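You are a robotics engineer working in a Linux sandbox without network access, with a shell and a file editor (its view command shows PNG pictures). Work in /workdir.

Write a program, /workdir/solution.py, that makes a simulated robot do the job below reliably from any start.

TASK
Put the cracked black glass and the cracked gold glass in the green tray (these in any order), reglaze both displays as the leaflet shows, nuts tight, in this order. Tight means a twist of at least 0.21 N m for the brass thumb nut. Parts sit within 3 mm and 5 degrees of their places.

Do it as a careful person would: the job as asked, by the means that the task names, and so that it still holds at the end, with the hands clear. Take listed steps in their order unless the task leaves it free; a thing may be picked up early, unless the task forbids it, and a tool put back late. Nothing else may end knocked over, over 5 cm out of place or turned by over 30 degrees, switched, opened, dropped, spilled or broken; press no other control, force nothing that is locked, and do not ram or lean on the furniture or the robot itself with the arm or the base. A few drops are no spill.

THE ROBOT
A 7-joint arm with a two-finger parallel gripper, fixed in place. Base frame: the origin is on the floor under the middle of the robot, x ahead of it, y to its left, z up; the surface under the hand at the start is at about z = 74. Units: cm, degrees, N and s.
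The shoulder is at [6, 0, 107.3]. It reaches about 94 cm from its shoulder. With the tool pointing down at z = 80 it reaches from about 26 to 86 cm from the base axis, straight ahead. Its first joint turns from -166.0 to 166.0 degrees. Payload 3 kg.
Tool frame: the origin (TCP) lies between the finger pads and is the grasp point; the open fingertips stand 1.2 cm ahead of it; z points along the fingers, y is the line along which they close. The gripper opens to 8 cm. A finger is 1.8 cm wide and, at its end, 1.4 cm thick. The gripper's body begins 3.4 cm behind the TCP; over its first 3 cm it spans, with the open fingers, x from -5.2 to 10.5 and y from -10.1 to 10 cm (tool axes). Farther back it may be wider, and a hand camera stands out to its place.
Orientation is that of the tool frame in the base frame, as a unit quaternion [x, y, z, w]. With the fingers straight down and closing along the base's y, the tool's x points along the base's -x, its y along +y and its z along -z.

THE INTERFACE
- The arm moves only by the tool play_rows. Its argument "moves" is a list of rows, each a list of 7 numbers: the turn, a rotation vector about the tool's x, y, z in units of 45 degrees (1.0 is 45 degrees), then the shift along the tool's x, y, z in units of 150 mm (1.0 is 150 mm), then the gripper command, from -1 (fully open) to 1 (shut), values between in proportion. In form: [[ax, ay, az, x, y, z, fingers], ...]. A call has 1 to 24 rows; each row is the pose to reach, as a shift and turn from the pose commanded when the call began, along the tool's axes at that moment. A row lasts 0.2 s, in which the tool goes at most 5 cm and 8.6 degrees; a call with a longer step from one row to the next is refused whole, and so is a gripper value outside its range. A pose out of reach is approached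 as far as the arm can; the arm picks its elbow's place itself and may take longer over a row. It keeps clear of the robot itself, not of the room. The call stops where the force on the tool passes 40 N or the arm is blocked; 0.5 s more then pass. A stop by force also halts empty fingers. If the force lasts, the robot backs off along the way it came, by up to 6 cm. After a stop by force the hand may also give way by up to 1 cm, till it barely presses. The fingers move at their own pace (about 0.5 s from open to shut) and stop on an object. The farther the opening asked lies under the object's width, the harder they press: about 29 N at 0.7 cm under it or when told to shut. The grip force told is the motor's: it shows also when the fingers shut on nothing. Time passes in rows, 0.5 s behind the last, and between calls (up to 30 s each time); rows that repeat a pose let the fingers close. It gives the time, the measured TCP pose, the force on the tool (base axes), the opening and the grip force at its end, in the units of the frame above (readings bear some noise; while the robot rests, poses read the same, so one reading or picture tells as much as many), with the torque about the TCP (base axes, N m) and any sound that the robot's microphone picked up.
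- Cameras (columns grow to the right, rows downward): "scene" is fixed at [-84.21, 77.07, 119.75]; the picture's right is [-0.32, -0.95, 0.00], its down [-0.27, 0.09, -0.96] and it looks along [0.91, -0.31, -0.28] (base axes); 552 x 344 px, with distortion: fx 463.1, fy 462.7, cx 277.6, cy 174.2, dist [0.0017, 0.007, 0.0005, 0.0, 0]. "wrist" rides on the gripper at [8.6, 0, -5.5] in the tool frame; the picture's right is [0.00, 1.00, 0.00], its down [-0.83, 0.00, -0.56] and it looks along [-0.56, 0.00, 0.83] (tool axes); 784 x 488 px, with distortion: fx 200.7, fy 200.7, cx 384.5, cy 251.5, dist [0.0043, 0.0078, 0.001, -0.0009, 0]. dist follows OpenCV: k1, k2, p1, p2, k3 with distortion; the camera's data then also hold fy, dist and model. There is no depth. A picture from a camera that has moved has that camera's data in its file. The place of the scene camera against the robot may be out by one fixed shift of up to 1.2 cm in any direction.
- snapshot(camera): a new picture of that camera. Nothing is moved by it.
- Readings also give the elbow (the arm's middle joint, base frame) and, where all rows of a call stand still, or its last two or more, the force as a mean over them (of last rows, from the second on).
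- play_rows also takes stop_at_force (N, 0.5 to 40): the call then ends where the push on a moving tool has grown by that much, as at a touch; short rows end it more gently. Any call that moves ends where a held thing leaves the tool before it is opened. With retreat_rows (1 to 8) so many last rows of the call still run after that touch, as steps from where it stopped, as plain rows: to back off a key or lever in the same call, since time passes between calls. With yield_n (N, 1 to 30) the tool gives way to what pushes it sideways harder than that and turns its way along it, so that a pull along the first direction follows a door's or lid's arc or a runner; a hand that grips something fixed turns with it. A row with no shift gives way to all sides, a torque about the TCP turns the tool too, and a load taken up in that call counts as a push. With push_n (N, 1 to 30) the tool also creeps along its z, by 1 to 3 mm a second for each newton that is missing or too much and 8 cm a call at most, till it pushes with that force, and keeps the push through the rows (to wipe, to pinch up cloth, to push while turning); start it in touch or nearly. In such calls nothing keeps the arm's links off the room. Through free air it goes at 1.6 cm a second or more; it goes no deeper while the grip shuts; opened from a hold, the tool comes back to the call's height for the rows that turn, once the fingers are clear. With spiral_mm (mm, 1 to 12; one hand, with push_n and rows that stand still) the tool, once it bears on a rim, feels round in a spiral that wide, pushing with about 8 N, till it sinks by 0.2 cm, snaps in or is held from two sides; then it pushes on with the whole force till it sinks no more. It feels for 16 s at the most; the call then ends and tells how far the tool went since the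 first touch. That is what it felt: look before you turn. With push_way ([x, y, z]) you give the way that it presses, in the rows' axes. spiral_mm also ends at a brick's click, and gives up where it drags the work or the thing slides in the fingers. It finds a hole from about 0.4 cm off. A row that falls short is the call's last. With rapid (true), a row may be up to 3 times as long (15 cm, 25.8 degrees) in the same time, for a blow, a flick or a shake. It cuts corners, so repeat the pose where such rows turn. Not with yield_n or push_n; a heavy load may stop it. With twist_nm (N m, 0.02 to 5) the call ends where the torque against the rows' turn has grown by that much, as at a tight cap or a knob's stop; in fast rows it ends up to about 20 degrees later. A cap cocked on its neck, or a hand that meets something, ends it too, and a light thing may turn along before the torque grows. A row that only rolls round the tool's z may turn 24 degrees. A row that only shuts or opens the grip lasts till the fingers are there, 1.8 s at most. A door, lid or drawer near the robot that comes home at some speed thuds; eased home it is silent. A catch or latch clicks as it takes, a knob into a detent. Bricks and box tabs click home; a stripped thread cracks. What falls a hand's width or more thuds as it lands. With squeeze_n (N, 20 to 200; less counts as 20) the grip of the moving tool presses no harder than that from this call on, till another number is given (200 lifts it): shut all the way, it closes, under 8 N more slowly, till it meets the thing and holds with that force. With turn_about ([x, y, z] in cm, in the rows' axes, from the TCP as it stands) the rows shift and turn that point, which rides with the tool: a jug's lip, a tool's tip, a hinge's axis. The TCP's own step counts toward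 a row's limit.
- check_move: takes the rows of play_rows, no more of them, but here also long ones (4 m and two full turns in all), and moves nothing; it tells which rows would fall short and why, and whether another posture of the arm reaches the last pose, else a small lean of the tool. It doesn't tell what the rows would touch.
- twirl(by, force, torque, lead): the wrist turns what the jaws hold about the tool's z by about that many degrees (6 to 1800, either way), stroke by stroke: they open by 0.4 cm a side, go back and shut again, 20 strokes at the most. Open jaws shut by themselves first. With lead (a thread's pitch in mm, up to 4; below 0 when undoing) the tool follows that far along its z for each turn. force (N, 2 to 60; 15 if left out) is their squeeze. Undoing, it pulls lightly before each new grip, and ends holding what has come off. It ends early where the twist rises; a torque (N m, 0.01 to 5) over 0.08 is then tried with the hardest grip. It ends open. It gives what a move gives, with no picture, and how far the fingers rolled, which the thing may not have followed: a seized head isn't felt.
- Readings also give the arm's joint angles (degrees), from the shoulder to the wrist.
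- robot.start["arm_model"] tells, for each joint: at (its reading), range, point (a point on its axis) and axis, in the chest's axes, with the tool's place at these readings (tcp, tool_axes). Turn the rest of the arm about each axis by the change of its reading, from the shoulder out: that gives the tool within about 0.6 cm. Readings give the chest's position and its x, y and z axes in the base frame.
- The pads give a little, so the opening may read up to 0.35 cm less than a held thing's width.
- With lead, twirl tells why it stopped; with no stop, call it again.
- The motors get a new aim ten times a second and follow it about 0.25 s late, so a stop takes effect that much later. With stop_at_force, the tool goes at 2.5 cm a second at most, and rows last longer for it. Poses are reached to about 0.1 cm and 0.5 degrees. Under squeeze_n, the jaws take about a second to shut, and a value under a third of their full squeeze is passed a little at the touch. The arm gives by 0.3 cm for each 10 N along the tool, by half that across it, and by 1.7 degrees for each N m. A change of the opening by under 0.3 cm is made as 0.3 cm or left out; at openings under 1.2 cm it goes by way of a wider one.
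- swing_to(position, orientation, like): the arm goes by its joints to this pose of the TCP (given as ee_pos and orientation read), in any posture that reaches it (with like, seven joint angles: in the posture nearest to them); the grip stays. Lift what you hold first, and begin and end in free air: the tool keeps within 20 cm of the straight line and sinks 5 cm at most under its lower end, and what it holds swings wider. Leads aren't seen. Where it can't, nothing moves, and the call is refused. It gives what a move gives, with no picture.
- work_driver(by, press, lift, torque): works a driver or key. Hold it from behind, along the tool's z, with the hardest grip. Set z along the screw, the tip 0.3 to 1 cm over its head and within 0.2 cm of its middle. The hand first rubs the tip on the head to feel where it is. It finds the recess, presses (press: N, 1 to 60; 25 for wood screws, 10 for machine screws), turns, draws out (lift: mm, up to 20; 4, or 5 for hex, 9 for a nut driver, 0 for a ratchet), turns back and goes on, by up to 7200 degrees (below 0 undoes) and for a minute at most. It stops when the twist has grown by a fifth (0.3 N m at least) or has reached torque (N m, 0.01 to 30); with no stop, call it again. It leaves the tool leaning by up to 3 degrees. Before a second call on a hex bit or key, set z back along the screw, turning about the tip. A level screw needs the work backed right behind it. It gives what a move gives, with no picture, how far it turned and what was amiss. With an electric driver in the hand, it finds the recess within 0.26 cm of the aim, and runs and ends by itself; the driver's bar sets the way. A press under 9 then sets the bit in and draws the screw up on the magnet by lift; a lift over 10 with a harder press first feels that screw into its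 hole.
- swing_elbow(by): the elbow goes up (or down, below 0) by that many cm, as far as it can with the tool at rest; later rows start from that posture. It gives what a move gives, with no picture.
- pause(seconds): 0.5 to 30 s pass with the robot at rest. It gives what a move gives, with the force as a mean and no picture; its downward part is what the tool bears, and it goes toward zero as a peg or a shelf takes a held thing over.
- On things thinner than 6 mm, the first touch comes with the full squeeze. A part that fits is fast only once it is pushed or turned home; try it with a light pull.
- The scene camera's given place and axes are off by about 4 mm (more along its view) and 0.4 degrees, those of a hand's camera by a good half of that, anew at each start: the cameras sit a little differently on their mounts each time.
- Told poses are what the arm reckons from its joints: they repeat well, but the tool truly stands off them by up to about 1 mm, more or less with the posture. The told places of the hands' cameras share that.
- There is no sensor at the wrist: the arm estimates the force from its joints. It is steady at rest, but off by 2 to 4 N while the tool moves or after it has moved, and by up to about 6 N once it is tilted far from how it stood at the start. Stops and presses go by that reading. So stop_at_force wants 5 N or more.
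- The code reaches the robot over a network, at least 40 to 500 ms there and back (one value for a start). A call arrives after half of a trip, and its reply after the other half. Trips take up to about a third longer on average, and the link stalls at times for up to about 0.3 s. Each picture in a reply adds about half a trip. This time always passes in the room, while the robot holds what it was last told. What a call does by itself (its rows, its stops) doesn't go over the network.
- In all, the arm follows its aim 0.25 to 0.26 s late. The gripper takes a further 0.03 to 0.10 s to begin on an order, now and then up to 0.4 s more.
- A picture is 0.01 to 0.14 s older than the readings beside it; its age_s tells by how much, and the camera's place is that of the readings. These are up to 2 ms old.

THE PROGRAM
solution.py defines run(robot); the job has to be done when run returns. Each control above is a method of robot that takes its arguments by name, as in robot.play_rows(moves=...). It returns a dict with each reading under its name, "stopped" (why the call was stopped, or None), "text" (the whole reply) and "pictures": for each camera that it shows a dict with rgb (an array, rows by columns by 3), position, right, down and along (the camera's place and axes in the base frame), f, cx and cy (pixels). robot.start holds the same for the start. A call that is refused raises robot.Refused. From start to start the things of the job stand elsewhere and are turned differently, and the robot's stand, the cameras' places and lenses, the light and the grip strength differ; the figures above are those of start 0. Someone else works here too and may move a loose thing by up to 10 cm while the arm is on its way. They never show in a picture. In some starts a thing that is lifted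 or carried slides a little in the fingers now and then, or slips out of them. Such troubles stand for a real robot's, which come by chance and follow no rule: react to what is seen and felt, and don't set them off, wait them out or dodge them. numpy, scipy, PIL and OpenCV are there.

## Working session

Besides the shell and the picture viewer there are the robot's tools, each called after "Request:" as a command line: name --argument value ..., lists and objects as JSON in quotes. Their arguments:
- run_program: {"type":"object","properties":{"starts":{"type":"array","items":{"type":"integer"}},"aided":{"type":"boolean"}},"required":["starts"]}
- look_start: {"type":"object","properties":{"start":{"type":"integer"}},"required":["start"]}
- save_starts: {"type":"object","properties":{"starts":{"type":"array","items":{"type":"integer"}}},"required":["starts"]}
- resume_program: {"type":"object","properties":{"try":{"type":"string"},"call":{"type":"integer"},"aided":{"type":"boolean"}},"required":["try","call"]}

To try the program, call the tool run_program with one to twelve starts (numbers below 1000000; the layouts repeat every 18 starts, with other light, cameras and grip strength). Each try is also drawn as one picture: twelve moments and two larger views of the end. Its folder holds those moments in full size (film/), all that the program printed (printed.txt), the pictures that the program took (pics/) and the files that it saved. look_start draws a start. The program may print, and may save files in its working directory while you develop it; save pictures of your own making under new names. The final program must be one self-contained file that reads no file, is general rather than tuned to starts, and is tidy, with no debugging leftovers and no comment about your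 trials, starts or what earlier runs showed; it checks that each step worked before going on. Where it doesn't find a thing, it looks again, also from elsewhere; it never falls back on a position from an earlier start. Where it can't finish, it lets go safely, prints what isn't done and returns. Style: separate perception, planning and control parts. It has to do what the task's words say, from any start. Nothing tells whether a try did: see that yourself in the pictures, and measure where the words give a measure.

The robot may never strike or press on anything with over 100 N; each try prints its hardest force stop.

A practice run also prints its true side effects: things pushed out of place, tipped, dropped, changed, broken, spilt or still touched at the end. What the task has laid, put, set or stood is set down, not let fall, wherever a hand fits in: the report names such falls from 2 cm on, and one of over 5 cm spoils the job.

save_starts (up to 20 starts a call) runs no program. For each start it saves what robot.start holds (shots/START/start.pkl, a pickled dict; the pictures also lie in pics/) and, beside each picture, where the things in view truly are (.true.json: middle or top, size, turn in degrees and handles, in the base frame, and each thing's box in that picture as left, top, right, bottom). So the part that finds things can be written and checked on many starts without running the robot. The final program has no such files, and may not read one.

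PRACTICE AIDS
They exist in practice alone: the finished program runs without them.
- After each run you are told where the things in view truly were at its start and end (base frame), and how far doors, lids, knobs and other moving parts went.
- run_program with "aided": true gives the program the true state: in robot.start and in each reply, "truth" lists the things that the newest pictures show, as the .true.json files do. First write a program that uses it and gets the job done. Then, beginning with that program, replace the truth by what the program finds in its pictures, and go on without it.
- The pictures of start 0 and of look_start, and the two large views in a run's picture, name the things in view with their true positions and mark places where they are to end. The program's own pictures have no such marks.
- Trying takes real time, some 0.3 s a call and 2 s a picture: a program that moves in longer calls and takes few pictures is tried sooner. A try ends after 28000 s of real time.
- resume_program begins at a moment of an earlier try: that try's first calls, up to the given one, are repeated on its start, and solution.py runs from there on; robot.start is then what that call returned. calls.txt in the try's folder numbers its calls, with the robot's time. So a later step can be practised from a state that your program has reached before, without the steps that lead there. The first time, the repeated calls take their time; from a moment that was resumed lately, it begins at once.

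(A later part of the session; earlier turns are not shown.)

```bash
cd /workdir; ls; ls src dev; wc -l src/*; cat build.sh; cat src/a_head.py src/b_parts.py
```

```text
__pycache__
build.sh
dev
pics
runs
shots
solution.py
src
start0
dev:
ba.py
base0.py
cals.pkl
cam0.py
det.py
dims.py
drop.py
ds.py
errs.py
exp1.py
exp2.py
exp3.py
exp4.py
exp5.py
exp6.py
falls.pkl
falls.py
fl.py
lay.py
lg.py
m1.json
m1.py
m2.py
m3.pkl
m3.py
m4.pkl
m4.py
m5.pkl
m5.py
m6.py
mk.py
mont.py
moulds.pkl
refit.py
s1.py
s2.py
s3.py
st.py
sub.py
t1.py
tight1.py
trace.py

src:
a_head.py
b_parts.py
c_perception.py
d_planning.py
e_control.py
f_job.py
   83 src/a_head.py
  204 src/b_parts.py
  306 src/c_perception.py
  228 src/d_planning.py
  502 src/e_control.py
  142 src/f_job.py
 1465 total
#!/bin/bash
# usage: build.sh [extra dev files...]
cd /workdir; cat src/*.py "$@" > solution.py; python3 -m py_compile solution.py && wc -l solution.py
"""Scrap two cracked glasses and reglaze both displays in the bonding mould.

The file has five parts: geometry helpers, the catalogue of parts, perception,
planning and control; the job at the end ties them together.
Lengths are in cm, angles in degrees and poses are 4 x 4 matrices in the base frame.
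"""
from dataclasses import dataclass, field, replace
from functools import cached_property
from itertools import product

import cv2
import numpy as np
from scipy.ndimage import gaussian_filter1d
from scipy.optimize import least_squares, linprog
from scipy.spatial.transform import Rotation


# ============================================================================
# Geometry
# ============================================================================

def pose(x=0.0, y=0.0, z=0.0, yaw=0.0):
    """A level pose."""
    return motion([x, y, z, 0.0, 0.0, yaw])


def motion(step):
    """The pose of a shift and a rotation vector."""
    result = np.eye(4)
    result[:3, :3] = Rotation.from_rotvec(np.radians(step[3:])).as_matrix()
    result[:3, 3] = step[:3]
    return result


def step_between(start, end):
    """The shift and rotation vector from one pose to another, in the axes of the first."""
    change = np.linalg.solve(start, end)
    return np.r_[change[:3, 3], np.degrees(Rotation.from_matrix(change[:3, :3]).as_rotvec())]


def transform(frame, points):
    return np.asarray(points, float) @ frame[:3, :3].T + frame[:3, 3]


def raised(frame, height):
    return pose(z=height) @ frame


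def yaw_of(frame):
    return np.degrees(np.arctan2(frame[1, 0] - frame[0, 1], frame[0, 0] + frame[1, 1]))


def tilt_of(frame):
    return np.degrees(np.arccos(np.clip(frame[2, 2], -1.0, 1.0)))


def levelled(frame):
    return pose(*frame[:3, 3], yaw_of(frame))


def unit(angle):
    return pose(yaw=angle)[:2, 0]


def apart(first, second):
    """The distance between two poses, seen from above."""
    return float(np.hypot(*(first[:2, 3] - second[:2, 3])))


def wrap(angle, period=360.0):
    return (angle + period / 2) % period - period / 2


def box(x, y, z):
    """The corners of a box that is given by three ranges."""
    return np.array([(a, b, c) for a in x for b in y for c in z], float)


def grid(x, y, z, spacing):
    """Points all over a level rectangle that is given by two ranges."""
    xs, ys = (np.linspace(*ends, int(np.ptp(ends) / spacing) + 2) for ends in (x, y))
    return box(xs, ys, (z,))


# ============================================================================
# Catalogue: what the parts look like
# ============================================================================
# A part's origin is the middle of its underside. Its edges are rows of
# (point, outward normal, depth of the wall under the edge, index of a tone);
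# the tone is the mix of red, green and blue that is greater inside the edge.
# Its spots are rows of (point, index of a paint); a paint is a range of
# redness, of yellowness and of lightness. Its faces are the rectangles that a
# hand meets from above, each as the pose of its middle and its two half sizes.

TONES = np.array([(-.22, -.65, -.13), (.2, .3, .5), (-.7, 0, .7), (.7, 0, -.7),
                  (.7, -.7, 0), (-.7, .7, 0), (.3, 0, -1), (-1, 0, .4)], np.float32)
DARK, WHITE, BLUE, YELLOW, RED, GREEN, GOLD, TINTED = range(len(TONES))

PAINTS = np.array([[(-.05, .05), (-.04, .065), (0, .72)], [(-.04, .045), (-.04, .055), (.85, 9)],
                   [(-.05, .05), (-.04, .055), (0, 9)], [(-1, -.06), (-1, -.02), (0, 9)],
                   [(-1, -.1), (.08, 1), (0, 9)], [(.18, .38), (.03, .15), (0, 9)],
                   [(.03, .3), (.12, .4), (0, 9)], [(.01, .13), (.1, .25), (0, 9)],
                   [(-1, 1), (-1, .125), (0, 9)],
                   [(-1, 1), (-1, 1), (.55, 9)]])
SOOT, CHALK, GREY, AZURE, GRASS, CORAL, AMBER, STRAW, NOT_AMBER, NOT_SOOT = range(len(PAINTS))


def line(start, end, z, tone, wall=0.0, trim=0.2):
    """An edge that has the inside on its left."""
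    start, end = np.array(start, float), np.array(end, float)
    length = np.linalg.norm(end - start)
    along = (end - start) / length
    stations = np.linspace(trim, length - trim, max(2, round(length / 0.35)))
    return np.array([[*(start + s * along), z, along[1], -along[0], wall, tone] for s in stations])


def chain(corners, z, tone, wall=0.0, trim=0.2):
    return np.vstack([line(a, b, z, tone, wall, trim) for a, b in zip(corners, corners[1:])])


def outline(corners, z, tone, wall=0.0, trim=0.2):
    return chain(corners + corners[:1], z, tone, wall, trim)


def rectangle(x, y, z, tone, wall=0.0, trim=0.2):
    corners = [(x[0], y[0]), (x[1], y[0]), (x[1], y[1]), (x[0], y[1])]
    return outline(corners, z, tone, wall, trim)


def circle(x, y, radius, z, tone, wall=0.0, count=16):
    angles = np.arange(count) * 2 * np.pi / count
    return np.array([[x + radius * c, y + radius * s, z, c, s, wall, tone]
                     for c, s in zip(np.cos(angles), np.sin(angles))])


def dodecagon(radius, z, tone, wall):
    corners = circle(0, 0, radius, z, tone, count=24)[1::2, :2]
    return outline(list(corners), z, tone, wall)


def spots(xs, ys, z, paint):
    return np.array([(x, y, z, paint) for x in xs for y in ys], float)


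def ring(radius, z, paint):
    return np.c_[circle(0, 0, radius, z, 0, count=8)[:, :3], np.full(8, paint)]


def face(x, y, z, half_x, half_y):
    return [(pose(x, y, z), (half_x, half_y))]


def mirrored_faces(x, y, *rest):
    return [each for a in {x, -x} for b in {y, -y} for each in face(a, b, *rest)]


@dataclass
class Grip:
    span: float                   # the part's width between the fingers
    tips: float                   # height of the fingertips over its underside
    headings: tuple               # of the tool, against the part
    offsets: tuple = (0.0,)       # of the fingers from its middle, along the heading
    rolls: tuple = (0.0,)         # of the tool; the fingers square a thick part up as they shut
    play: tuple = (0.15, 0.05, 0.3, 2, 3, 1)      # how far it may shift and turn between them


@dataclass(eq=False)
class Kind:
    name: str
    size: tuple
    edges: np.ndarray
    spots: np.ndarray
    symmetry: float = 360.0       # the turn after which it looks the same
    height: float = 0.0           # of its underside over the bench, as supplied
    count: int = 1
    grip: Grip = None
    faces: list = None
    tumbles: tuple = ((15, 0), (0, 22))           # tilts about its x and y, either way, that a fall leads to

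    def __post_init__(self):
        width, length, thickness = self.size
        self.faces = self.faces or face(0, 0, thickness, width / 2, length / 2)
        self.ranges = (-width / 2, width / 2), (-length / 2, length / 2)
        self.corners = box(*self.ranges, (0, thickness))
        self.underside = grid(*self.ranges, 0, 0.3)

    def displacement(self, first, second):
        """How far its corners lie apart at two poses, seen from above."""
        return np.hypot(*(transform(first, self.corners) - transform(second, self.corners))[:, :2].T).max()

    def rise(self, first, second):
        """How much higher each of its corners lies at the second of two poses."""
        return (transform(second, self.corners) - transform(first, self.corners))[:, 2]


BENCH_HEIGHT = 74.0               # roughly; it is measured on the mould
BASE_HEIGHT, REST_HEIGHT = 2.0, 2.5
BED_X, BAR_Y, STUD_X = 4.2, 6.4, 9.8
PIN_TOP, DOWEL_TOP, STUD_TOP = 0.82, 1.15, 3.65
TALLEST_PART = 3.5


def glass_edges(tone):
    return np.vstack([rectangle((-2.9, 2.9), (-6.1, 6.1), 0.2, tone, 0.2, 0.6),
                      chain([(2.55, 4.5), (2.55, -4.47), (-2.55, -4.47), (-2.55, 4.5)], 0.2, tone)])


def glass_spots(frame_paint):
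    return np.vstack([spots((-2.1, -1.6, 1.6, 2.1), (-5.6, 5.5), 0.2, frame_paint),
                      spots((-1.2, 1.2), (-3, 0, 2), 0.2, GREY)])


def flat_grip(span, tips):
    return Grip(span, tips, (90, -90), (2.0, -2.0, 2.8, -2.8, 0.0, 3.7, -3.7, 4.6, -4.6))


ROLLS = (0, 4, -4, 8, -8, 12, -12)
REST = face(0, 0, 0, 1.8, 4.5) + face(0, 0, 0.2 - REST_HEIGHT, 2.6, 5.1)
REST_LINK = face(0, 0, 0.2 - REST_HEIGHT, 4.6, 5)         # between the two pedestals of a double rest
DISPLAY_UNDER_GLASS = pose(0, -1.6, -0.2)
LABELS = np.vstack([rectangle((-8.5, 8.5), (-8.9, -7.7), 0, YELLOW), rectangle((-8.5, 8.5), (7.7, 8.9), 0, WHITE)])

EMPTY_MOULD = Kind(
    "bonding mould", (23, 18, 0.5),
    np.vstack([LABELS, *(rectangle((x - 2.2, x + 2.2), (-5, 5), 0.5, BLUE, 0.5, 0.3) for x in (-BED_X, BED_X))]),
    spots((-BED_X, BED_X), (-3, 0, 3), 0.5, AZURE))
MOULD = Kind(
    "bonding mould", (23, 18, 0.5),
    np.vstack([LABELS, *(chain(list(side * np.array([(8.5, -8.93), (11.41, -8.93), (11.41, 8.93), (8.5, 8.93)])),
                               0, BLUE, trim=0.3) for side in (1, -1))]),
    np.vstack([spots((-10.5, 10.5), (-8, 8), 0, GREY), spots((-7.8, 7.8), (-8.3,), 0, AMBER)]), height=BASE_HEIGHT,
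    faces=(face(0, 0, 0, 11.5, 9) + mirrored_faces(BED_X, 0, 0.5, 2.2, 5)
           + mirrored_faces(STUD_X, 0, STUD_TOP, 0.4, 0.4) + mirrored_faces(7.8, 6.8, DOWEL_TOP, 0.3, 0.3)
           + [each for x, y in ((-3, 4.2), (3, 4.2), (-1.9, 5.9), (1.9, 5.9))
              for each in mirrored_faces(BED_X + x, y, PIN_TOP, 0.2, 0.2)]))
LEAFLET = Kind(
    "leaflet", (42.7, 15, 26), line((-21.3, 0), (21.3, 0), 0.3, WHITE),
    np.vstack([spots(np.linspace(-20, 20, 9), (z * 0.58,), z, CHALK) for z in (1.5, 4, 7)]),
    count=2, faces=[(motion([0, 7.3, 13, 60, 0, 0]), (21.4, 15))])
TRAY = Kind(
    "green tray", (16, 15, 2.5), rectangle((-8, 8), (-7.5, 7.5), 2.4, GREEN, 2.0, 1.2),
    spots((-6, 0, 6), (-6, 6), 1.5, GRASS), symmetry=180,
    faces=face(0, 0, 0.4, 8, 7.5) + mirrored_faces(7.85, 0, 2.5, 0.15, 7.5) + mirrored_faces(0, 7.35, 2.5, 8, 0.15))
GOLD_GLASS = Kind(
    "cracked gold glass", (5.8, 12.2, 0.2), glass_edges(YELLOW), glass_spots(STRAW),
    height=REST_HEIGHT + 0.2, grip=flat_grip(5.8, -0.8))
BLACK_GLASS = Kind(
    "cracked black glass", (5.8, 12.2, 0.2), glass_edges(DARK), glass_spots(SOOT),
    height=REST_HEIGHT + 0.2, grip=flat_grip(5.8, -0.8))
DISPLAY = Kind(
    "bare display", (5.4, 11.2, 0.2),
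    np.vstack([chain([(2.7, -4.45), (2.7, 5.6), (-2.7, 5.6), (-2.7, -4.45)], 0.2, DARK, 0.2),
               chain([(1.2, -5.6), (2.7, -5.6), (2.7, -4.45), (-2.7, -4.45), (-2.7, -5.6), (-1.2, -5.6)],
                     0.2, YELLOW),
               rectangle((-1.08, 1.08), (-5.15, -4.7), 0.2, BLUE, trim=0.15)]),
    np.vstack([spots((-2.2, -1.6, 1.6, 2.2), (-5.05,), 0.2, AMBER), spots((-1.5, 1.5), (-3, 4), 0.2, GREY)]),
    height=REST_HEIGHT, count=2, grip=flat_grip(5.4, -0.75), faces=face(0, 0, 0.2, 2.5, 5.6))
BAR = Kind(
    "black guide bar", (17, 2.4, 1.45),
    outline([(-8.5, -1.2), (8.5, -1.2), (8.5, 1.2), (7.2, 1.2), (7.2, 0.2), (1.2, 0.2), (1.2, 1.2),
             (-1.2, 1.2), (-1.2, 0.2), (-7.2, 0.2), (-7.2, 1.2), (-8.5, 1.2)], 1.45, DARK, 1.45),
    np.vstack([spots(np.linspace(-7, 7, 5), (-0.5,), 1.0, SOOT), spots((-7.8, 0, 7.8), (0.6,), 1.0, SOOT),
               spots((-4.2, 4.2), (-2.8, 2.2), 0.7, NOT_SOOT), spots((-10.2, 10.2), (0,), 0.7, NOT_SOOT)]),
    count=2, grip=Grip(2.4, 0.25, (0, 180), rolls=ROLLS), tumbles=((0, 8), (35, 0), (90, 0)))
NEW_GLASS = Kind(
    "new white glass", (5.8, 12.2, 0.2),
    np.vstack([glass_edges(WHITE), rectangle((-1.2, 1.2), (5.2, 5.55), 0.2, DARK, trim=0.15)]),
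    glass_spots(CHALK), height=REST_HEIGHT, count=2, grip=flat_grip(5.8, -0.75))
PAD = Kind(
    "orange press pad", (5.6, 11.8, 0.4), rectangle((-2.8, 2.8), (-5.9, 5.9), 0.4, RED, 0.4, 0.6),
    spots((-2, 2), (-5, 0, 5), 0.4, CORAL),
    symmetry=180, height=REST_HEIGHT, count=2, grip=flat_grip(5.6, -0.5))
PLATE = Kind(
    "clear press plate", (22, 13.2, 3.5),
    np.vstack([rectangle((-11, 11), (-6.6, 6.6), 0.8, TINTED), circle(0, 0, 1.38, 3.4, DARK, 1.6, 32)]),
    ring(0.7, 3.0, SOOT), symmetry=180,
    grip=Grip(2.8, 1.5, (90, -90, 60, -60, 120, -120), play=(0.1, 0.008, 0.3, 1, 2, 4)),
    faces=face(0, 0, 0.8, 11, 6.6) + face(0, 0, 3.5, 1.4, 1.4))
NUT = Kind(
    "brass thumb nut", (3, 3, 1.5),
    np.vstack([dodecagon(1.49, 1.5, GOLD, 1.08), circle(0, 0, 0.42, 1.5, DARK, count=12)]),
    np.vstack([ring(0.95, 1.4, AMBER), ring(2.9, 0.8, NOT_AMBER)]),
    symmetry=30, count=2, grip=Grip(2.9, 0.25, range(0, 360, 15), rolls=ROLLS, play=(0.008, 0.008, 0.3, 1, 2, 4)))
FLIPPED_NUT = replace(
    NUT, edges=np.vstack([dodecagon(1.49, 1.08, GOLD, 1.08), circle(0, 0, 0.42, 1.5, DARK, count=12)]),
    spots=np.vstack([ring(1.0, 1.0, AMBER), ring(2.9, 0.5, NOT_AMBER)]))
POSTURES = dict.fromkeys((NUT, FLIPPED_NUT), (NUT, FLIPPED_NUT))
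```

```bash
cd /workdir; cat src/c_perception.py
```

```text
# ============================================================================
# Perception
# ============================================================================

CLOSELY, WIDELY = (6, 4, 2.5, 1.5), (10, 6, 4, 2.5, 1.5)      # pixels that a fit searches, pass by pass


class Calibration:
    """Corrections to what a camera tells: its mount (6), focal length, centre (2) and k1."""
    SPREAD = np.array([.3, .3, .3, .3, .3, .3, .7, .7, .7, .002])

    def __init__(self):
        self.values = np.zeros(len(self.SPREAD))


def camera_pose(shot):
    axes = np.column_stack([shot["right"], shot["down"], shot["along"]])
    return motion(np.r_[shot["position"], Rotation.from_matrix(axes).as_rotvec(degrees=True)])


class Picture:
    """A picture with the camera that took it and the pixels that can be trusted."""

    def __init__(self, shot, calibration, told=None):
        self.rgb = np.asarray(shot["rgb"], np.float32)
        self.calibration = calibration
        self.lens = [shot["f"], shot.get("fy", shot["f"]), shot["cx"], shot["cy"]]
        self.distortion = list(shot.get("dist", [0.0] * 5))
        self.told = camera_pose(shot) if told is None else told
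        self.clear = np.zeros(self.rgb.shape[:2], np.uint8)
        self.clear[4:-4, 4:-4] = 1

    @property
    def camera(self):
        return self.told @ motion(self.calibration.values[:6])

    def project(self, points):
        """Pixels of points; those out of the field of view land far off the picture."""
        camera = self.camera
        local = (points - camera[:3, 3]) @ camera[:3, :3]
        depth = np.maximum(local[..., 2], 1e-3)
        x, y = np.clip(local[..., 0] / depth, -3, 3), np.clip(local[..., 1] / depth, -3, 3)
        df, dx, dy, dk = self.calibration.values[6:]
        fx, fy, cx, cy = self.lens
        k1, k2, p1, p2, k3 = self.distortion
        r2 = x * x + y * y
        radial = 1 + r2 * (k1 + dk + r2 * (k2 + r2 * k3))
        u = (fx + df) * (x * radial + 2 * p1 * x * y + p2 * (r2 + 2 * x * x)) + cx + dx - 0.5
        v = (fy + df) * (y * radial + p1 * (r2 + 2 * y * y) + 2 * p2 * x * y) + cy + dy - 0.5
        return np.stack([u, v], axis=-1)

    def sample(self, pixels, image=None, mode=cv2.INTER_LINEAR):
        grid = pixels.astype(np.float32)
        return cv2.remap(self.rgb if image is None else image, grid[..., 0], grid[..., 1], mode)

    def sees(self, pixels):
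        return self.sample(np.atleast_3d(pixels.T).T.reshape(-1, 1, 2), self.clear,
                           cv2.INTER_NEAREST).reshape(pixels.shape[:-1]) > 0

    @cached_property
    def hues(self):
        """Redness, yellowness and lightness of each pixel."""
        red, green, blue = cv2.split(cv2.GaussianBlur(self.rgb, (0, 0), 0.8))
        total = red + green + blue + 30
        return np.dstack([(red - green) / total, (green - blue) / total,
                          total / np.float32(np.percentile(total[:300:4, ::4], 65))])

    def painted(self, pixels, paints):
        """Which pixels show their paint."""
        hues, ranges = self.sample(pixels, self.hues), PAINTS[paints]
        return ((hues > ranges[..., 0]) & (hues < ranges[..., 1])).all(-1)

    def cover(self, corners, margin=4):
        """Distrust the pixels behind a convex body."""
        pixels = np.clip(self.project(corners), -3000, 3000)
        hull = cv2.convexHull(pixels.astype(np.int32))
        cv2.fillConvexPoly(self.clear, hull, 0)
        cv2.polylines(self.clear, [hull], True, 0, 2 * margin)

    def cover_gripper(self, tool, opening):
        """Distrust the pixels behind the fingers and the hand."""
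        for side in (-1, 1):
            tip = box((-.9, .9), (opening / 2, opening / 2 + 1.5), (-.6, 1.2))
            shank = np.vstack([box((-.9, .9), (opening / 2 + 1, opening / 2 + 1.6), (-.5,)),
                               box((-1.1, 1.1), (opening / 2 + .6, opening / 2 + 2.9), (-3.4,))])
            for body in (tip, shank):
                self.cover(transform(tool, body * [1, side, 1]), 6)
        self.cover(transform(tool, box((-5, 2.6), (-10, 10), (-3.4, -5))), 6)


@dataclass
class Sighting:
    kind: Kind
    pose: np.ndarray
    support: float                # how well the pictures confirm the edges in view, from 0 to 1
    visible: float                # share of the edge points that are in view
    likeness: float               # share of the spots in view that have their paint

    @property
    def merit(self):
        return self.support * (0.5 + 0.5 * self.likeness) * min(1.0, self.visible / 0.5)


def find_edges(picture, edges, frame, reach):
    """Search along each edge's normal, `reach` pixels either way, for a step of its tone.

    Returns the edge points in view (in the part's frame), the pixels found for them, the
    normals in the picture, which of the points were found and which lie on lengthwise edges.
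    """
    points, normals = edges[:, :3].copy(), np.c_[edges[:, 3:5], np.zeros(len(edges))]
    eye = np.linalg.solve(frame, picture.camera[:, 3])[:3]
    from_below = eye[2] < 0.7
    points[:, 2] -= edges[:, 5] * ((((eye - points) * normals).sum(1) > 0) != from_below)
    pixels = picture.project(transform(frame, points))
    in_view = picture.sees(pixels)
    points, normals, pixels = points[in_view], normals[in_view], pixels[in_view]
    if not len(points):
        return points, pixels, pixels, np.zeros(0, bool), np.zeros(0, bool)
    along = picture.project(transform(frame, points + 0.02 * np.cross([0, 0, 1], normals))) - pixels
    along /= np.linalg.norm(along, axis=1, keepdims=True) + 1e-12
    outward = np.c_[-along[:, 1], along[:, 0]] * (-1 if from_below else 1)
    offsets = np.arange(-reach - 2.5, reach + 2.6, 0.25)
    grid = pixels[:, None] + offsets[None, :, None] * outward[:, None]
    colours = sum(picture.sample(grid + k * along[:, None], mode=cv2.INTER_CUBIC) for k in (-1, 0, 1))
    profile = np.einsum("nsc,nc->ns", colours / 3, TONES[edges[in_view, 6].astype(int)])
    slope = -4 * gaussian_filter1d(profile, 2.5, axis=1, order=1)
    peaks = (slope >= np.roll(slope, 1, 1)) & (slope > np.roll(slope, -1, 1)) & (abs(offsets) <= reach)
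    merit = np.where(peaks, slope * np.exp(-0.8 * (offsets / reach) ** 2), 0)
    best, rows = merit.argmax(1).clip(1, len(offsets) - 2), np.arange(len(points))
    before, top, after = (slope[rows, best + k] for k in (-1, 0, 1))
    fraction = np.clip((after - before) / (2 * (2 * top - before - after) + 1e-9), -1, 1)
    found = pixels + (offsets[best] + 0.25 * fraction)[:, None] * outward
    return points, found, outward, peaks[rows, best] & (top > 2.0), abs(normals[:, 0]) > 0.7


def misfit(picture, frame, matches):
    """How many pixels the found edges lie off those of a part at this pose."""
    points, found, outward, valid, _ = matches
    return ((picture.project(transform(frame, points[valid])) - found[valid]) * outward[valid]).sum(1)


def judge(kind, frame, pictures):
    """How well a part at this pose explains the pictures; its sides and ends count alike."""
    agreed, sides, paints = [], [], []
    for picture in pictures:
        matches = find_edges(picture, kind.edges, frame, 1.5)
        close = matches[3].copy()
        close[matches[3]] = abs(misfit(picture, frame, matches)) < 0.9
        agreed.append(close)
        sides.append(matches[4])
        pixels = picture.project(transform(frame, kind.spots[:, :3]))[None]
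        paints.append(picture.painted(pixels, kind.spots[:, 3].astype(int))[picture.sees(pixels)])
    visible = max(map(len, agreed)) / len(kind.edges)
    agreed, sides, paints = map(np.concatenate, (agreed, sides, paints))
    shares = [agreed[group].sum() / max(group.sum(), 3) for group in (sides, ~sides)]
    return Sighting(kind, frame, float(np.sqrt(np.prod(shares))), visible, paints.mean() if len(paints) else 0.0)


def fit(kind, guess, pictures, spread, reaches=CLOSELY, pivot=None):
    """Refine a pose on the edges.

    `spread` tells how far it may be off along and about the axes of `pivot`, or else its own.
    """
    pivot = guess if pivot is None else pivot
    spread, step, lever = np.asarray(spread, float), np.zeros(6), np.linalg.solve(pivot, guess)
    for reach in reaches:
        matches = [find_edges(p, kind.edges, pivot @ motion(step) @ lever, reach) for p in pictures]
        scale = max(0.3, reach / 4)

        def errors(trial):
            frame = pivot @ motion(trial) @ lever
            return np.concatenate([misfit(p, frame, m) for p, m in zip(pictures, matches)])

        error = errors(step)
        slopes = np.column_stack([errors(step + 1e-3 * axis) - error for axis in np.eye(6)]) / 1e-3
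        for _ in range(5):
            weighted = slopes.T / (scale ** 2 + error ** 2) / 4
            change = np.linalg.solve(weighted @ slopes + np.diag(spread ** -2),
                                     weighted @ error + step / spread ** 2)
            step, error = step - change, error - slopes @ change
    return judge(kind, pivot @ motion(step) @ lever, pictures)


def track(kind, guess, pictures, contact):
    """Fit a part that the fingers hold at the level pose `contact`; it may have slid or swung there."""
    best, bonus = fit(kind, guess, pictures, kind.grip.play, pivot=contact), 0.06
    for slide, swing in product((0, -0.5, 0.5, -1.0), (0, 5, -5, 12, -12, 22, -22)):
        if best.support > 0.8:
            break
        start = contact @ motion([0, 0, slide, 0, swing, 0]) @ np.linalg.solve(contact, guess)
        other = fit(kind, start, pictures, kind.grip.play, WIDELY, contact)
        if other.merit > best.merit + bonus:
            best, bonus = other, 0.0
    return best


def detect(kind, pictures, area, extent, heights, spread, tilts=()):
    """All likely places of a part in an area, at some heights over it and some tilts; the best first."""
    middle = pose(z=kind.size[2] / 2)
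    turns = [pose()] + [middle @ motion([0, 0, 0, sign * x, sign * y, 0]) @ np.linalg.inv(middle)
                        for x, y in tilts for sign in (1, -1)]
    sightings = [fit(kind, place @ turn, pictures, spread, WIDELY if tilts else CLOSELY)
                 for height in heights
                 for score, place in search(kind, pictures, area @ pose(z=height), extent, count=kind.count + 3)
                 for turn in turns if score > 0.12]
    sightings.sort(key=lambda s: -s.merit)
    sightings += [fit(kind, s.pose @ pose(yaw=180), pictures, spread) for s in sightings[:12] if kind.symmetry == 360]
    distinct = []
    for sighting in sorted(sightings, key=lambda s: -s.merit):
        if all(apart(sighting.pose, other.pose) > 0.8 * min(kind.size[:2]) for other in distinct):
            distinct.append(sighting)
    return distinct


def calibrate(calibration, pictures, guess):
    """Fit the wrist camera's corrections and the mould's pose to pictures from all round."""
    def apply(numbers):
        calibration.values = numbers[4:] * Calibration.SPREAD
        return guess @ pose(*numbers[:4])

    numbers = np.r_[np.zeros(4), calibration.values / Calibration.SPREAD]
    for reach in (9, 6, 4, 2.5, 1.5):
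        mould = apply(numbers)
        matches = [find_edges(p, EMPTY_MOULD.edges, mould, reach) for p in pictures]

        def errors(trial):
            frame = apply(trial)
            return np.concatenate([misfit(p, frame, m) for p, m in zip(pictures, matches)] + [trial[4:]])

        numbers = least_squares(errors, numbers, loss="soft_l1", f_scale=reach / 6, max_nfev=12).x
    return judge(EMPTY_MOULD, apply(numbers), pictures)


def search(kind, pictures, area, extent, turns=None, count=4, scale=4.0):
    """The best matches of a part that lies in the xy plane of the pose `area`.

    The pictures are redrawn as seen from above at `scale` pixels a cm, and the part's
    edges and spots are slid and turned over them, `extent` cm either way from the area's origin.
    Returns pairs of a score (at most 1) and a pose, the best first.
    """
    edges = kind.edges
    radius = max(np.hypot(*points[:, :2].T).max() for points in (edges, kind.spots))
    border = int(radius * scale) + 2
    half = (np.array(extent) * scale).astype(int)
    xs, ys = (np.arange(-h - border, h + border + 1) / scale for h in half)
    layers = edges[:, [2, 5, 6]]
    slopes = {(z, wall, tone): [slope_map(pictures, area @ pose(z=level), xs, ys, TONES[int(tone)])
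                                for level in ((z, z - wall) if wall > 0.5 else (z,))]
              for z, wall, tone in np.unique(layers, axis=0)}
    paints = {(z, paint): paint_map(pictures, area @ pose(z=z), xs, ys, int(paint))
              for z, paint in np.unique(kind.spots[:, 2:], axis=0)}
    if turns is None:
        turns = np.arange(0, kind.symmetry, min(6.0, 100 / (radius * scale)))
    columns, rows = 2 * half + 1
    best, best_turn = np.full((rows, columns), -1, np.float32), np.zeros((rows, columns))
    for turn in turns:
        turned = pose(yaw=turn)[:2, :2].T
        edge_cells, spot_cells = (np.rint(points[:, :2] @ turned * scale).astype(int) + border
                                  for points in (edges, kind.spots))
        score, across = np.zeros_like(best), {}
        for (i, j), (nx, ny), layer in zip(edge_cells, (edges[:, 3:5] @ turned).round(2), layers):
            key = (nx, ny, *layer)
            if key not in across:
                across[key] = np.max([cv2.addWeighted(x, -nx, y, -ny, 0) for x, y in slopes[key[2:]]], axis=0)
            score += across[key][j:j + rows, i:i + columns]
        likeness = sum(paints[tuple(layer)][j:j + rows, i:i + columns]
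                       for (i, j), layer in zip(spot_cells, kind.spots[:, 2:])) / len(kind.spots)
        score *= (0.2 + 0.8 * likeness ** 2) / len(edges)
        best_turn[score > best] = turn
        np.maximum(best, score, out=best)
    matches = []
    for _ in range(count):
        j, i = np.unravel_index(best.argmax(), best.shape)
        place = pose(xs[i + border], ys[j + border], 0, best_turn[j, i])
        matches.append((float(best[j, i]), area @ place))
        cv2.circle(best, (int(i), int(j)), int(0.7 * min(kind.size[:2]) * scale), -1, -1)
    return matches


def blend(pictures, plane, xs, ys, draw):
    """Merge what `draw` makes of each picture on a plane; the nearest view weighs most."""
    x, y = np.meshgrid(xs, ys)
    points = transform(plane, np.stack([x, y, np.zeros_like(x)], axis=-1))
    total, weight = 0.0, 1e-12
    for picture in pictures:
        pixels = picture.project(points)
        seen = cv2.erode(picture.sample(pixels, picture.clear, cv2.INTER_NEAREST), np.ones((3, 3)))
        nearness = seen * np.linalg.norm(points - picture.camera[:3, 3], axis=-1) ** -3
        total, weight = total + nearness * draw(picture, pixels), weight + nearness
    return (total / weight).astype(np.float32)


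def slope_map(pictures, plane, xs, ys, tone):
    """The direction in which a tone rises, at each spot of a plane; shorter where it is faint."""
    def draw(picture, pixels):
        drawn = picture.sample(pixels, cv2.GaussianBlur(picture.rgb @ tone, (0, 0), 0.6))
        drawn = cv2.GaussianBlur(drawn, (0, 0), 0.7)
        slope = np.array([cv2.Sobel(drawn, -1, 1, 0), cv2.Sobel(drawn, -1, 0, 1)]) / 8
        return slope / (np.hypot(*slope) + 4)

    return blend(pictures, plane, xs, ys, draw)


def paint_map(pictures, plane, xs, ys, paint):
    return blend(pictures, plane, xs, ys, lambda picture, pixels: picture.painted(pixels, paint))
```

```bash
cd /workdir; cat src/d_planning.py src/f_job.py
```

```text
# ============================================================================
# Planning
# ============================================================================

POINTING_DOWN = motion([0, 0, 0, 0, 180, 0])
FINGERTIPS = 1.2                  # ahead of the TCP
WRIST_TURN = (-108.0, 203.0)      # the tool's heading, counted from the arm's own direction
WRIST_BEHIND, WRIST_ASIDE, WRIST_REACH = 20.7, 8.8, 71.2
HAND = np.vstack([grid((-3.3, 3.3), (-10.1, 10.1), -3.4, 1.5), grid((-5.2, 10.5), (-3, 3), -3.4, 1.5)])
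LEANS = (0, 6, 12, 18, 24, 30, -6, -12, -18)
RELEASE_GAP = 0.3                 # between each finger and a part that is let go
HIGHEST_RELEASE = 1.3             # over a seat, where the fingers cannot go lower


def tool_pose(x, y, z, heading, pitch=0.0, roll=0.0):
    """The tool pointing down, with its camera looking towards `heading`."""
    return pose(x, y, z, heading) @ motion([0, 0, 0, roll, pitch, 0]) @ POINTING_DOWN


def heading_of(tool):
    return yaw_of(tool @ POINTING_DOWN)


def at_height(frame, z):
    return raised(frame, z - frame[2, 3])


class Kinematics:
    """What the arm can reach, and the way between two poses that its wrist allows."""

    def __init__(self, start):
        self.shoulder = np.add(start["chest position"], start["arm_model"]["point"][0])

    def bearing(self, tool):
        wrist = tool[:3, 3] - WRIST_BEHIND * tool[:3, 2] - self.shoulder
        return np.degrees(np.arctan2(wrist[1], wrist[0]))

    def wrist_turn(self, tool, near=np.mean(WRIST_TURN)):
        return near + wrap(heading_of(tool) - self.bearing(tool) - near)

    def slack(self, tool):
        """How many cm the arm could stretch or fold farther; below 0 if a pose is out of reach."""
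        to_flange = tool[:3, 3] - WRIST_BEHIND * tool[:3, 2] - self.shoulder
        axial = to_flange @ tool[:3, 2]
        radial = np.sqrt(to_flange @ to_flange - axial ** 2) - WRIST_ASIDE
        return min(WRIST_REACH - np.hypot(axial, radial), radial - 15)

    def reaches(self, tool):
        return self.slack(tool) > 0 and WRIST_TURN[0] < self.wrist_turn(tool) < WRIST_TURN[1]

    def strain(self, tool):
        """A cost for a pose near the arm's limits; infinite if it, or the way down to it, is out of reach."""
        if not (self.reaches(tool) and self.reaches(raised(tool, 6))):
            return np.inf
        turn = self.wrist_turn(tool)
        return abs(turn - 20) / 60 + 0.5 * max(turn - 185, 0) + 8 * max(1.0 - self.slack(tool), 0)

    def path(self, start, wrist_turn, targets, stride):
        """Poses along straight lines through the targets, at most `stride` cm apart."""
        def numbers(tool, turn):
            lean = tool[:3, :3] @ tool_pose(0, 0, 0, heading_of(tool))[:3, :3].T
            return np.r_[tool[:3, 3], Rotation.from_matrix(lean).as_rotvec(degrees=True),
                         self.bearing(tool) + turn]

        waypoints = [numbers(start, self.wrist_turn(start, wrist_turn))]
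        for target in targets:
            turn = self.wrist_turn(target, wrist_turn)
            if abs(turn - wrist_turn) > 20:
                turn = self.wrist_turn(target)
            wrist_turn, change = turn, numbers(target, turn) - waypoints[-1]
            count = max(1, int(np.ceil(max(np.linalg.norm(change[:3]) / stride,
                                           np.hypot(np.linalg.norm(change[3:6]), change[6]) / 7.5))))
            strides = np.r_[0.35, 0.7, np.ones(count - 1), 0.7, 0.35] if count > 2 else np.ones(count)
            waypoints += list(waypoints[-1] + np.outer(np.cumsum(strides) / strides.sum(), change))
        return [motion(w[:6]) @ tool_pose(0, 0, 0, w[6]) for w in waypoints[1:]]


class Relief:
    """The top faces of all that the hand must not touch, over a level floor."""

    def __init__(self, bodies, floor):
        frames = np.array([place @ middle for place, faces in bodies for middle, _ in faces])
        frames[:, :3, 2] = (0, 0, 1)
        self.inverses = np.linalg.inv(frames)
        self.halves = np.array([halves for _, faces in bodies for _, halves in faces])
        self.floor = floor

    def room(self, points, margin):
        """How far points can sink before they meet a face that is widened by a margin."""
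        local = self.inverses[:, :3, :3] @ points.T + self.inverses[:, :3, 3:]
        over = (abs(local[:, :2]) < self.halves[..., None] + margin).all(1)
        return np.min(local[:, 2][over], initial=points[:, 2].min() - self.floor)


def finger_points(narrowest, widest):
    """Points on the undersides of the fingers as they move between two openings."""
    back = widest / 2 + 1.4
    finger = np.vstack([grid((-0.9, 0.9), (narrowest / 2, back), FINGERTIPS, 0.45),
                        grid((-1.1, 1.1), (back, back + 1.5), -0.8, 0.6)])
    return np.vstack([finger, finger * [1, -1, 1]])


def shortfall(relief, tool, span, gap, clearance):
    """How far the tool has to stay over a pose for open fingers to keep clear, and what that costs."""
    hand = relief.room(transform(tool, HAND), 0.8) - 0.5
    fingers = [relief.room(transform(tool, finger_points(span + 2 * margin, span + 2 * gap)), margin)
               for margin in (0.08, 0.4)]
    needed, wanted = (max(0.0, clearance - min(room, hand)) for room in fingers)
    return needed, 10 * needed + 8 * min(wanted - needed, 1.0)


def release_height(relief, tool, span):
    """How far over a pose the tool lets go, and what that costs."""
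    height, cost = shortfall(relief, tool, span, RELEASE_GAP, 0.1)
    return height, cost if height < HIGHEST_RELEASE else np.inf


@dataclass(eq=False)
class Part:
    kind: Kind
    pose: np.ndarray
    hold: np.ndarray = None       # its pose in the tool's frame, while it is in the hand
    host: "Part" = None           # the tray or the mould, once it is in its place there
    misses: list = field(default_factory=list)    # tool poses at which it could not be taken

    def tool_for(self, goal, height=0.0):
        """The pose of the tool that holds it this high over a goal."""
        return raised(goal, height) @ np.linalg.inv(self.hold)


@dataclass
class Seat:
    """Where a part is to end, and how it gets there."""
    host: Part                    # the tray or the mould
    place: np.ndarray             # in the frame of the host
    guided: float                 # the height over the seat from which guides surround it
    slack: tuple = (0.3, 0.27)    # how far its corners may end off: sideways and upwards
    studded: bool = False         # whether the way down over studs may have to be felt for
    symmetry: float = 360.0       # the turn after which any part lies as well in it

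    @property
    def pose(self):
        return self.host.pose @ self.place

    def poses(self, kind):
        return [self.pose @ pose(yaw=turn) for turn in np.arange(0, 360, min(kind.symmetry, self.symmetry))]

    def nearest(self, kind, frame):
        return min(self.poses(kind), key=lambda goal: kind.displacement(goal, frame))

    def holds(self, kind, frame, lift=0.0):
        """Whether a part at this pose is in the seat, or no more than `lift` over it."""
        goal = self.nearest(kind, frame)
        rise = (transform(frame, kind.corners) - transform(goal, kind.corners))[:, 2].max()
        return kind.displacement(goal, frame) < self.slack[0] and rise < self.slack[1] + lift


@dataclass
class Grasp:
    tool: np.ndarray              # in the part's frame
    opening: float                # of the fingers on their way down
    roll: float                   # by which the fingers will turn the part as they shut


def overhang(tool, centre):
    """A cost for a hand that is far out from where the bench is known to be free."""
    return 0.5 * max(np.linalg.norm(transform(tool, HAND) - centre, axis=1).max() - 30, 0)


def plan_grasp(part, goals, relief, centre, kinematics):
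    """The best way to hold a part both where it lies and at one of the goals, or None.

    The fingers go as deep as there is room for, so that a part may slide in them and still be held.
    For a thin part they bear lightly on what it lies on.
    """
    kind, best, least = part.kind, None, np.inf
    grip, thickness = kind.grip, kind.size[2]
    clearance = min(0.15, thickness - 0.4)
    for roll, lean, offset, heading in product(grip.rolls, LEANS, grip.offsets, grip.headings):
        cost = (1.5 if lean < 0 else 1.0) * abs(lean) + 1.5 * abs(roll) + 0.5 * offset ** 2 - 0.4 * offset
        if cost >= least:
            continue
        tool = (part.pose @ pose(yaw=heading) @ tool_pose(offset, 0, grip.tips, 0, lean)
                @ motion([0, 0, 0, roll, 0, 0]) @ pose(z=-FINGERTIPS))
        cost += kinematics.strain(tool) + overhang(tool, centre)
        cost += 10 * sum(np.linalg.norm(step_between(miss, tool)) < 4 for miss in part.misses)
        if cost >= least:
            continue
        leaning, rolling = abs(np.sin(np.radians([lean, roll])))
        span = grip.span + thickness * rolling
        options = [(*shortfall(relief, tool, span, gap, clearance), gap) for gap in (0.7, 0.45, 0.25)]
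        rise, crowding, gap = min(options, key=lambda option: option[1] - 5 * option[2])
        if grip.tips + rise - clearance - 0.9 * leaning + span / 2 * rolling > 0.65 * thickness:
            continue
        cost += crowding + 5 * (0.7 - gap)
        grasp = Grasp(np.linalg.solve(part.pose, raised(tool, rise)), span + 2 * gap, roll)
        squared = grasp.tool @ motion([0, 0, 0, -roll, 0, 0])
        for goal in goals:
            total = cost + placing_cost(kind, goal @ squared, relief, kinematics) if cost < least else np.inf
            if total < least:
                best, least = grasp, total
    return best


def placing_cost(kind, tool, relief, kinematics):
    return release_height(relief, tool, kind.grip.span)[1] + kinematics.strain(tool)


def choose_goal(part, goals, relief, kinematics):
    """Of equally good poses for a part in the hand, the one that the arm suits best, or None."""
    costs = [placing_cost(part.kind, part.tool_for(goal), relief, kinematics) for goal in goals]
    return goals[np.argmin(costs)] if np.isfinite(min(costs)) else None


def nudge(caught):
    """How far to aim off a seat, in its axes, after a part was caught at these poses against it."""
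    pattern = [(0, 0), (0, 0), (0, 0), (1, 0), (-1, 0), (0, 1), (0, -1), (1, 1), (-1, -1)]
    downhill = sum(p[:2, 2] / np.linalg.norm(p[:2, 2]) for p in caught if tilt_of(p) > 1.2)
    return 0.06 * (np.clip(downhill, -2, 2) + np.array(pattern[len(caught) % len(pattern)]))


def pocket(near_bar, far_bar, x, z):
    """The middle of the pocket between two guide bars that face each other."""
    near, far = transform(near_bar, (x, 0.2, 0)), transform(far_bar, (-x, 0.2, 0))
    along = far - near
    return pose(*(near + far)[:2] / 2, z, np.degrees(np.arctan2(-along[0], along[1])))


# ============================================================================
# The job
# ============================================================================

DISPLAY_Z, GLASS_Z, PAD_Z, PLATE_Z = 0.58, 0.78, 0.98, 1.45
PLATE_TOP = PLATE_Z + 0.8
NUT_Z = STUD_TOP - 0.5            # where a nut is let go, just over the start of the thread
THREAD_PITCH = 0.125
TIGHTENING_TORQUE = 0.35          # N m; well over the 0.21 asked for, as the arm's sense of it is rough
RUNNING_SQUEEZE = 20              # N
TIGHTENING_SQUEEZE = 32           # N; the jaws ride over a nut's corners at about 0.012 N m for each N


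class Job:
    def __init__(self, robot):
        self.arm = Arm(robot)
        self.bench = Bench(self.arm)
        self.handler = Handler(self.arm, self.bench)
        self.rests, self.bars, self.nuts = [], [], []
        self.steps = [("find the mould and the parts", self.get_ready),
                      ("put the cracked glasses in the tray", self.scrap_glasses),
                      ("lay the displays on their beds", self.lay_displays),
                      ("set the guide bars on their dowels", self.set_bars),
                      ("lay the new glasses", self.lay_glasses),
                      ("lay the press pads", self.lay_pads),
                      ("set the press plate over the studs", self.set_plate),
                      ("put the nuts on the studs", self.start_nuts),
                      ("tighten the nuts", self.tighten_nuts)]

    def install(self, kind, place, guides_top, **options):
        """Bring a part of a kind to its place in the mould."""
        seat = Seat(self.bench.fixture, place, guides_top - place[2, 3], **options)
        return self.handler.transfer(self.bench.find(kind, seat.pose), seat)

    def get_ready(self):
        self.bench.find_mould()
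        self.bench.take_stock()

    def scrap_glasses(self):
        bench = self.bench
        tray = bench.find(TRAY, bench.mould)
        bench.locate(tray)
        for kind, x in ((GOLD_GLASS, 1.5), (BLACK_GLASS, -1.5)):
            glass = bench.find(kind, bench.mould)
            self.rests.append(glass.pose)
            self.handler.transfer(glass, Seat(tray, pose(x, 0, 0.6), 2.0, (2.0, 1.2), symmetry=180))

    def lay_displays(self):
        for rest in self.rests:
            self.bench.add(DISPLAY, rest)
        for x in (BED_X, -BED_X):
            self.install(DISPLAY, pose(x, 0, DISPLAY_Z), PIN_TOP, slack=(0.3, 0.16))

    def set_bars(self):
        self.bars = [self.install(BAR, pose(0, y, 0, yaw), DOWEL_TOP) for y, yaw in ((-BAR_Y, 0), (BAR_Y, 180))]

    def fill_pockets(self, kind, z):
        for x in (BED_X, -BED_X):
            near, far = (np.linalg.solve(self.bench.mould, bar.pose) for bar in self.bars)
            self.install(kind, pocket(near, far, x, z), BAR.size[2])

    def lay_glasses(self):
        self.fill_pockets(NEW_GLASS, GLASS_Z)

    def lay_pads(self):
        self.fill_pockets(PAD, PAD_Z)

    def set_plate(self):
        self.install(PLATE, pose(z=PLATE_Z), STUD_TOP, slack=(0.5, 0.35), studded=True)

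    def start_nuts(self):
        for x in (STUD_X, -STUD_X):
            self.bench.locate(self.bench.fixture)
            self.nuts.append(self.install(NUT, pose(x, 0, NUT_Z), STUD_TOP, slack=(1.2, 0.3), studded=True))

    def straddle(self, nut):
        """Bring the open fingers round a nut on its stud; returns how far it stands over the plate."""
        arm, bench = self.arm, self.bench
        arm.set_opening(NUT.grip.span + 1.4)
        if apart(arm.tool, nut.pose) > 1:
            bench.locate(bench.fixture)
        stud = bench.mould @ pose(np.sign(np.linalg.solve(bench.mould, nut.pose)[0, 3]) * STUD_X)
        above = tool_pose(*stud[:2, 3], stud[2, 3] + STUD_TOP + 3, 0)
        above = tool_pose(*above[:3, 3], arm.kinematics.bearing(above) + 70)
        bench.go_to(above)
        picture = arm.look()
        guesses = [stud @ pose(z=z, yaw=yaw) for z in np.arange(PLATE_TOP, NUT_Z, 0.3) for yaw in (0, 15)]
        sighting = max((fit(NUT, guess, [picture], (0.02, 0.02, 0.5, 0.3, 0.3, 8)) for guess in guesses),
                       key=lambda s: s.merit)
        if sighting.merit < 0.6 * CONVINCING:
            return None
        nut.pose = sighting.pose
        tool = at_height(above, nut.pose[2, 3] + 0.45 + FINGERTIPS)
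        arm.settle(raised(tool, 0.5))
        arm.lower(tool)
        return nut.pose[2, 3] - stud[2, 3] - PLATE_TOP

    def gap_under(self, nut):
        for _ in range(3):
            gap = self.straddle(nut)
            if gap is not None:
                return gap
            self.bench.locate(self.bench.fixture)
        raise Unfinished("a nut is not seen on its stud")

    def tighten_nuts(self):
        """Run both nuts down to the plate, then tighten them by turns till neither gives any more."""
        arm = self.arm
        for nut in self.nuts:
            for _ in range(8):
                way = self.gap_under(nut) - 0.05
                angle = min(360 * way / THREAD_PITCH, 900)
                if way < 0.04 or arm.twirl(angle, RUNNING_SQUEEZE, TIGHTENING_TORQUE, THREAD_PITCH):
                    break
        firm = 0
        for nut in self.nuts[::-1] * 9:
            self.gap_under(nut)
            arm.twirl(150, TIGHTENING_SQUEEZE, TIGHTENING_TORQUE, THREAD_PITCH)
            firm = firm + 1 if self.gap_under(nut) < 0.3 and arm.resists_turning(TIGHTENING_SQUEEZE) else 0
            if firm == 3:
                return
        raise Unfinished("the nuts do not come tight")

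    def withdraw(self):
        self.handler.put_back()
        self.arm.set_opening(max(self.arm.asked_opening, self.arm.opening + 0.6))
        self.arm.lift(10)


def run(robot):
    job = Job(robot)
    for index, (_, step) in enumerate(job.steps):
        try:
            step()
        except (Unfinished, robot.Refused) as trouble:
            print(f"Stopped: {trouble}. Not done: " + "; ".join(name for name, _ in job.steps[index:]) + ".")
            break
    else:
        print("Both displays are reglazed and the nuts are tight.")
    job.withdraw()
```

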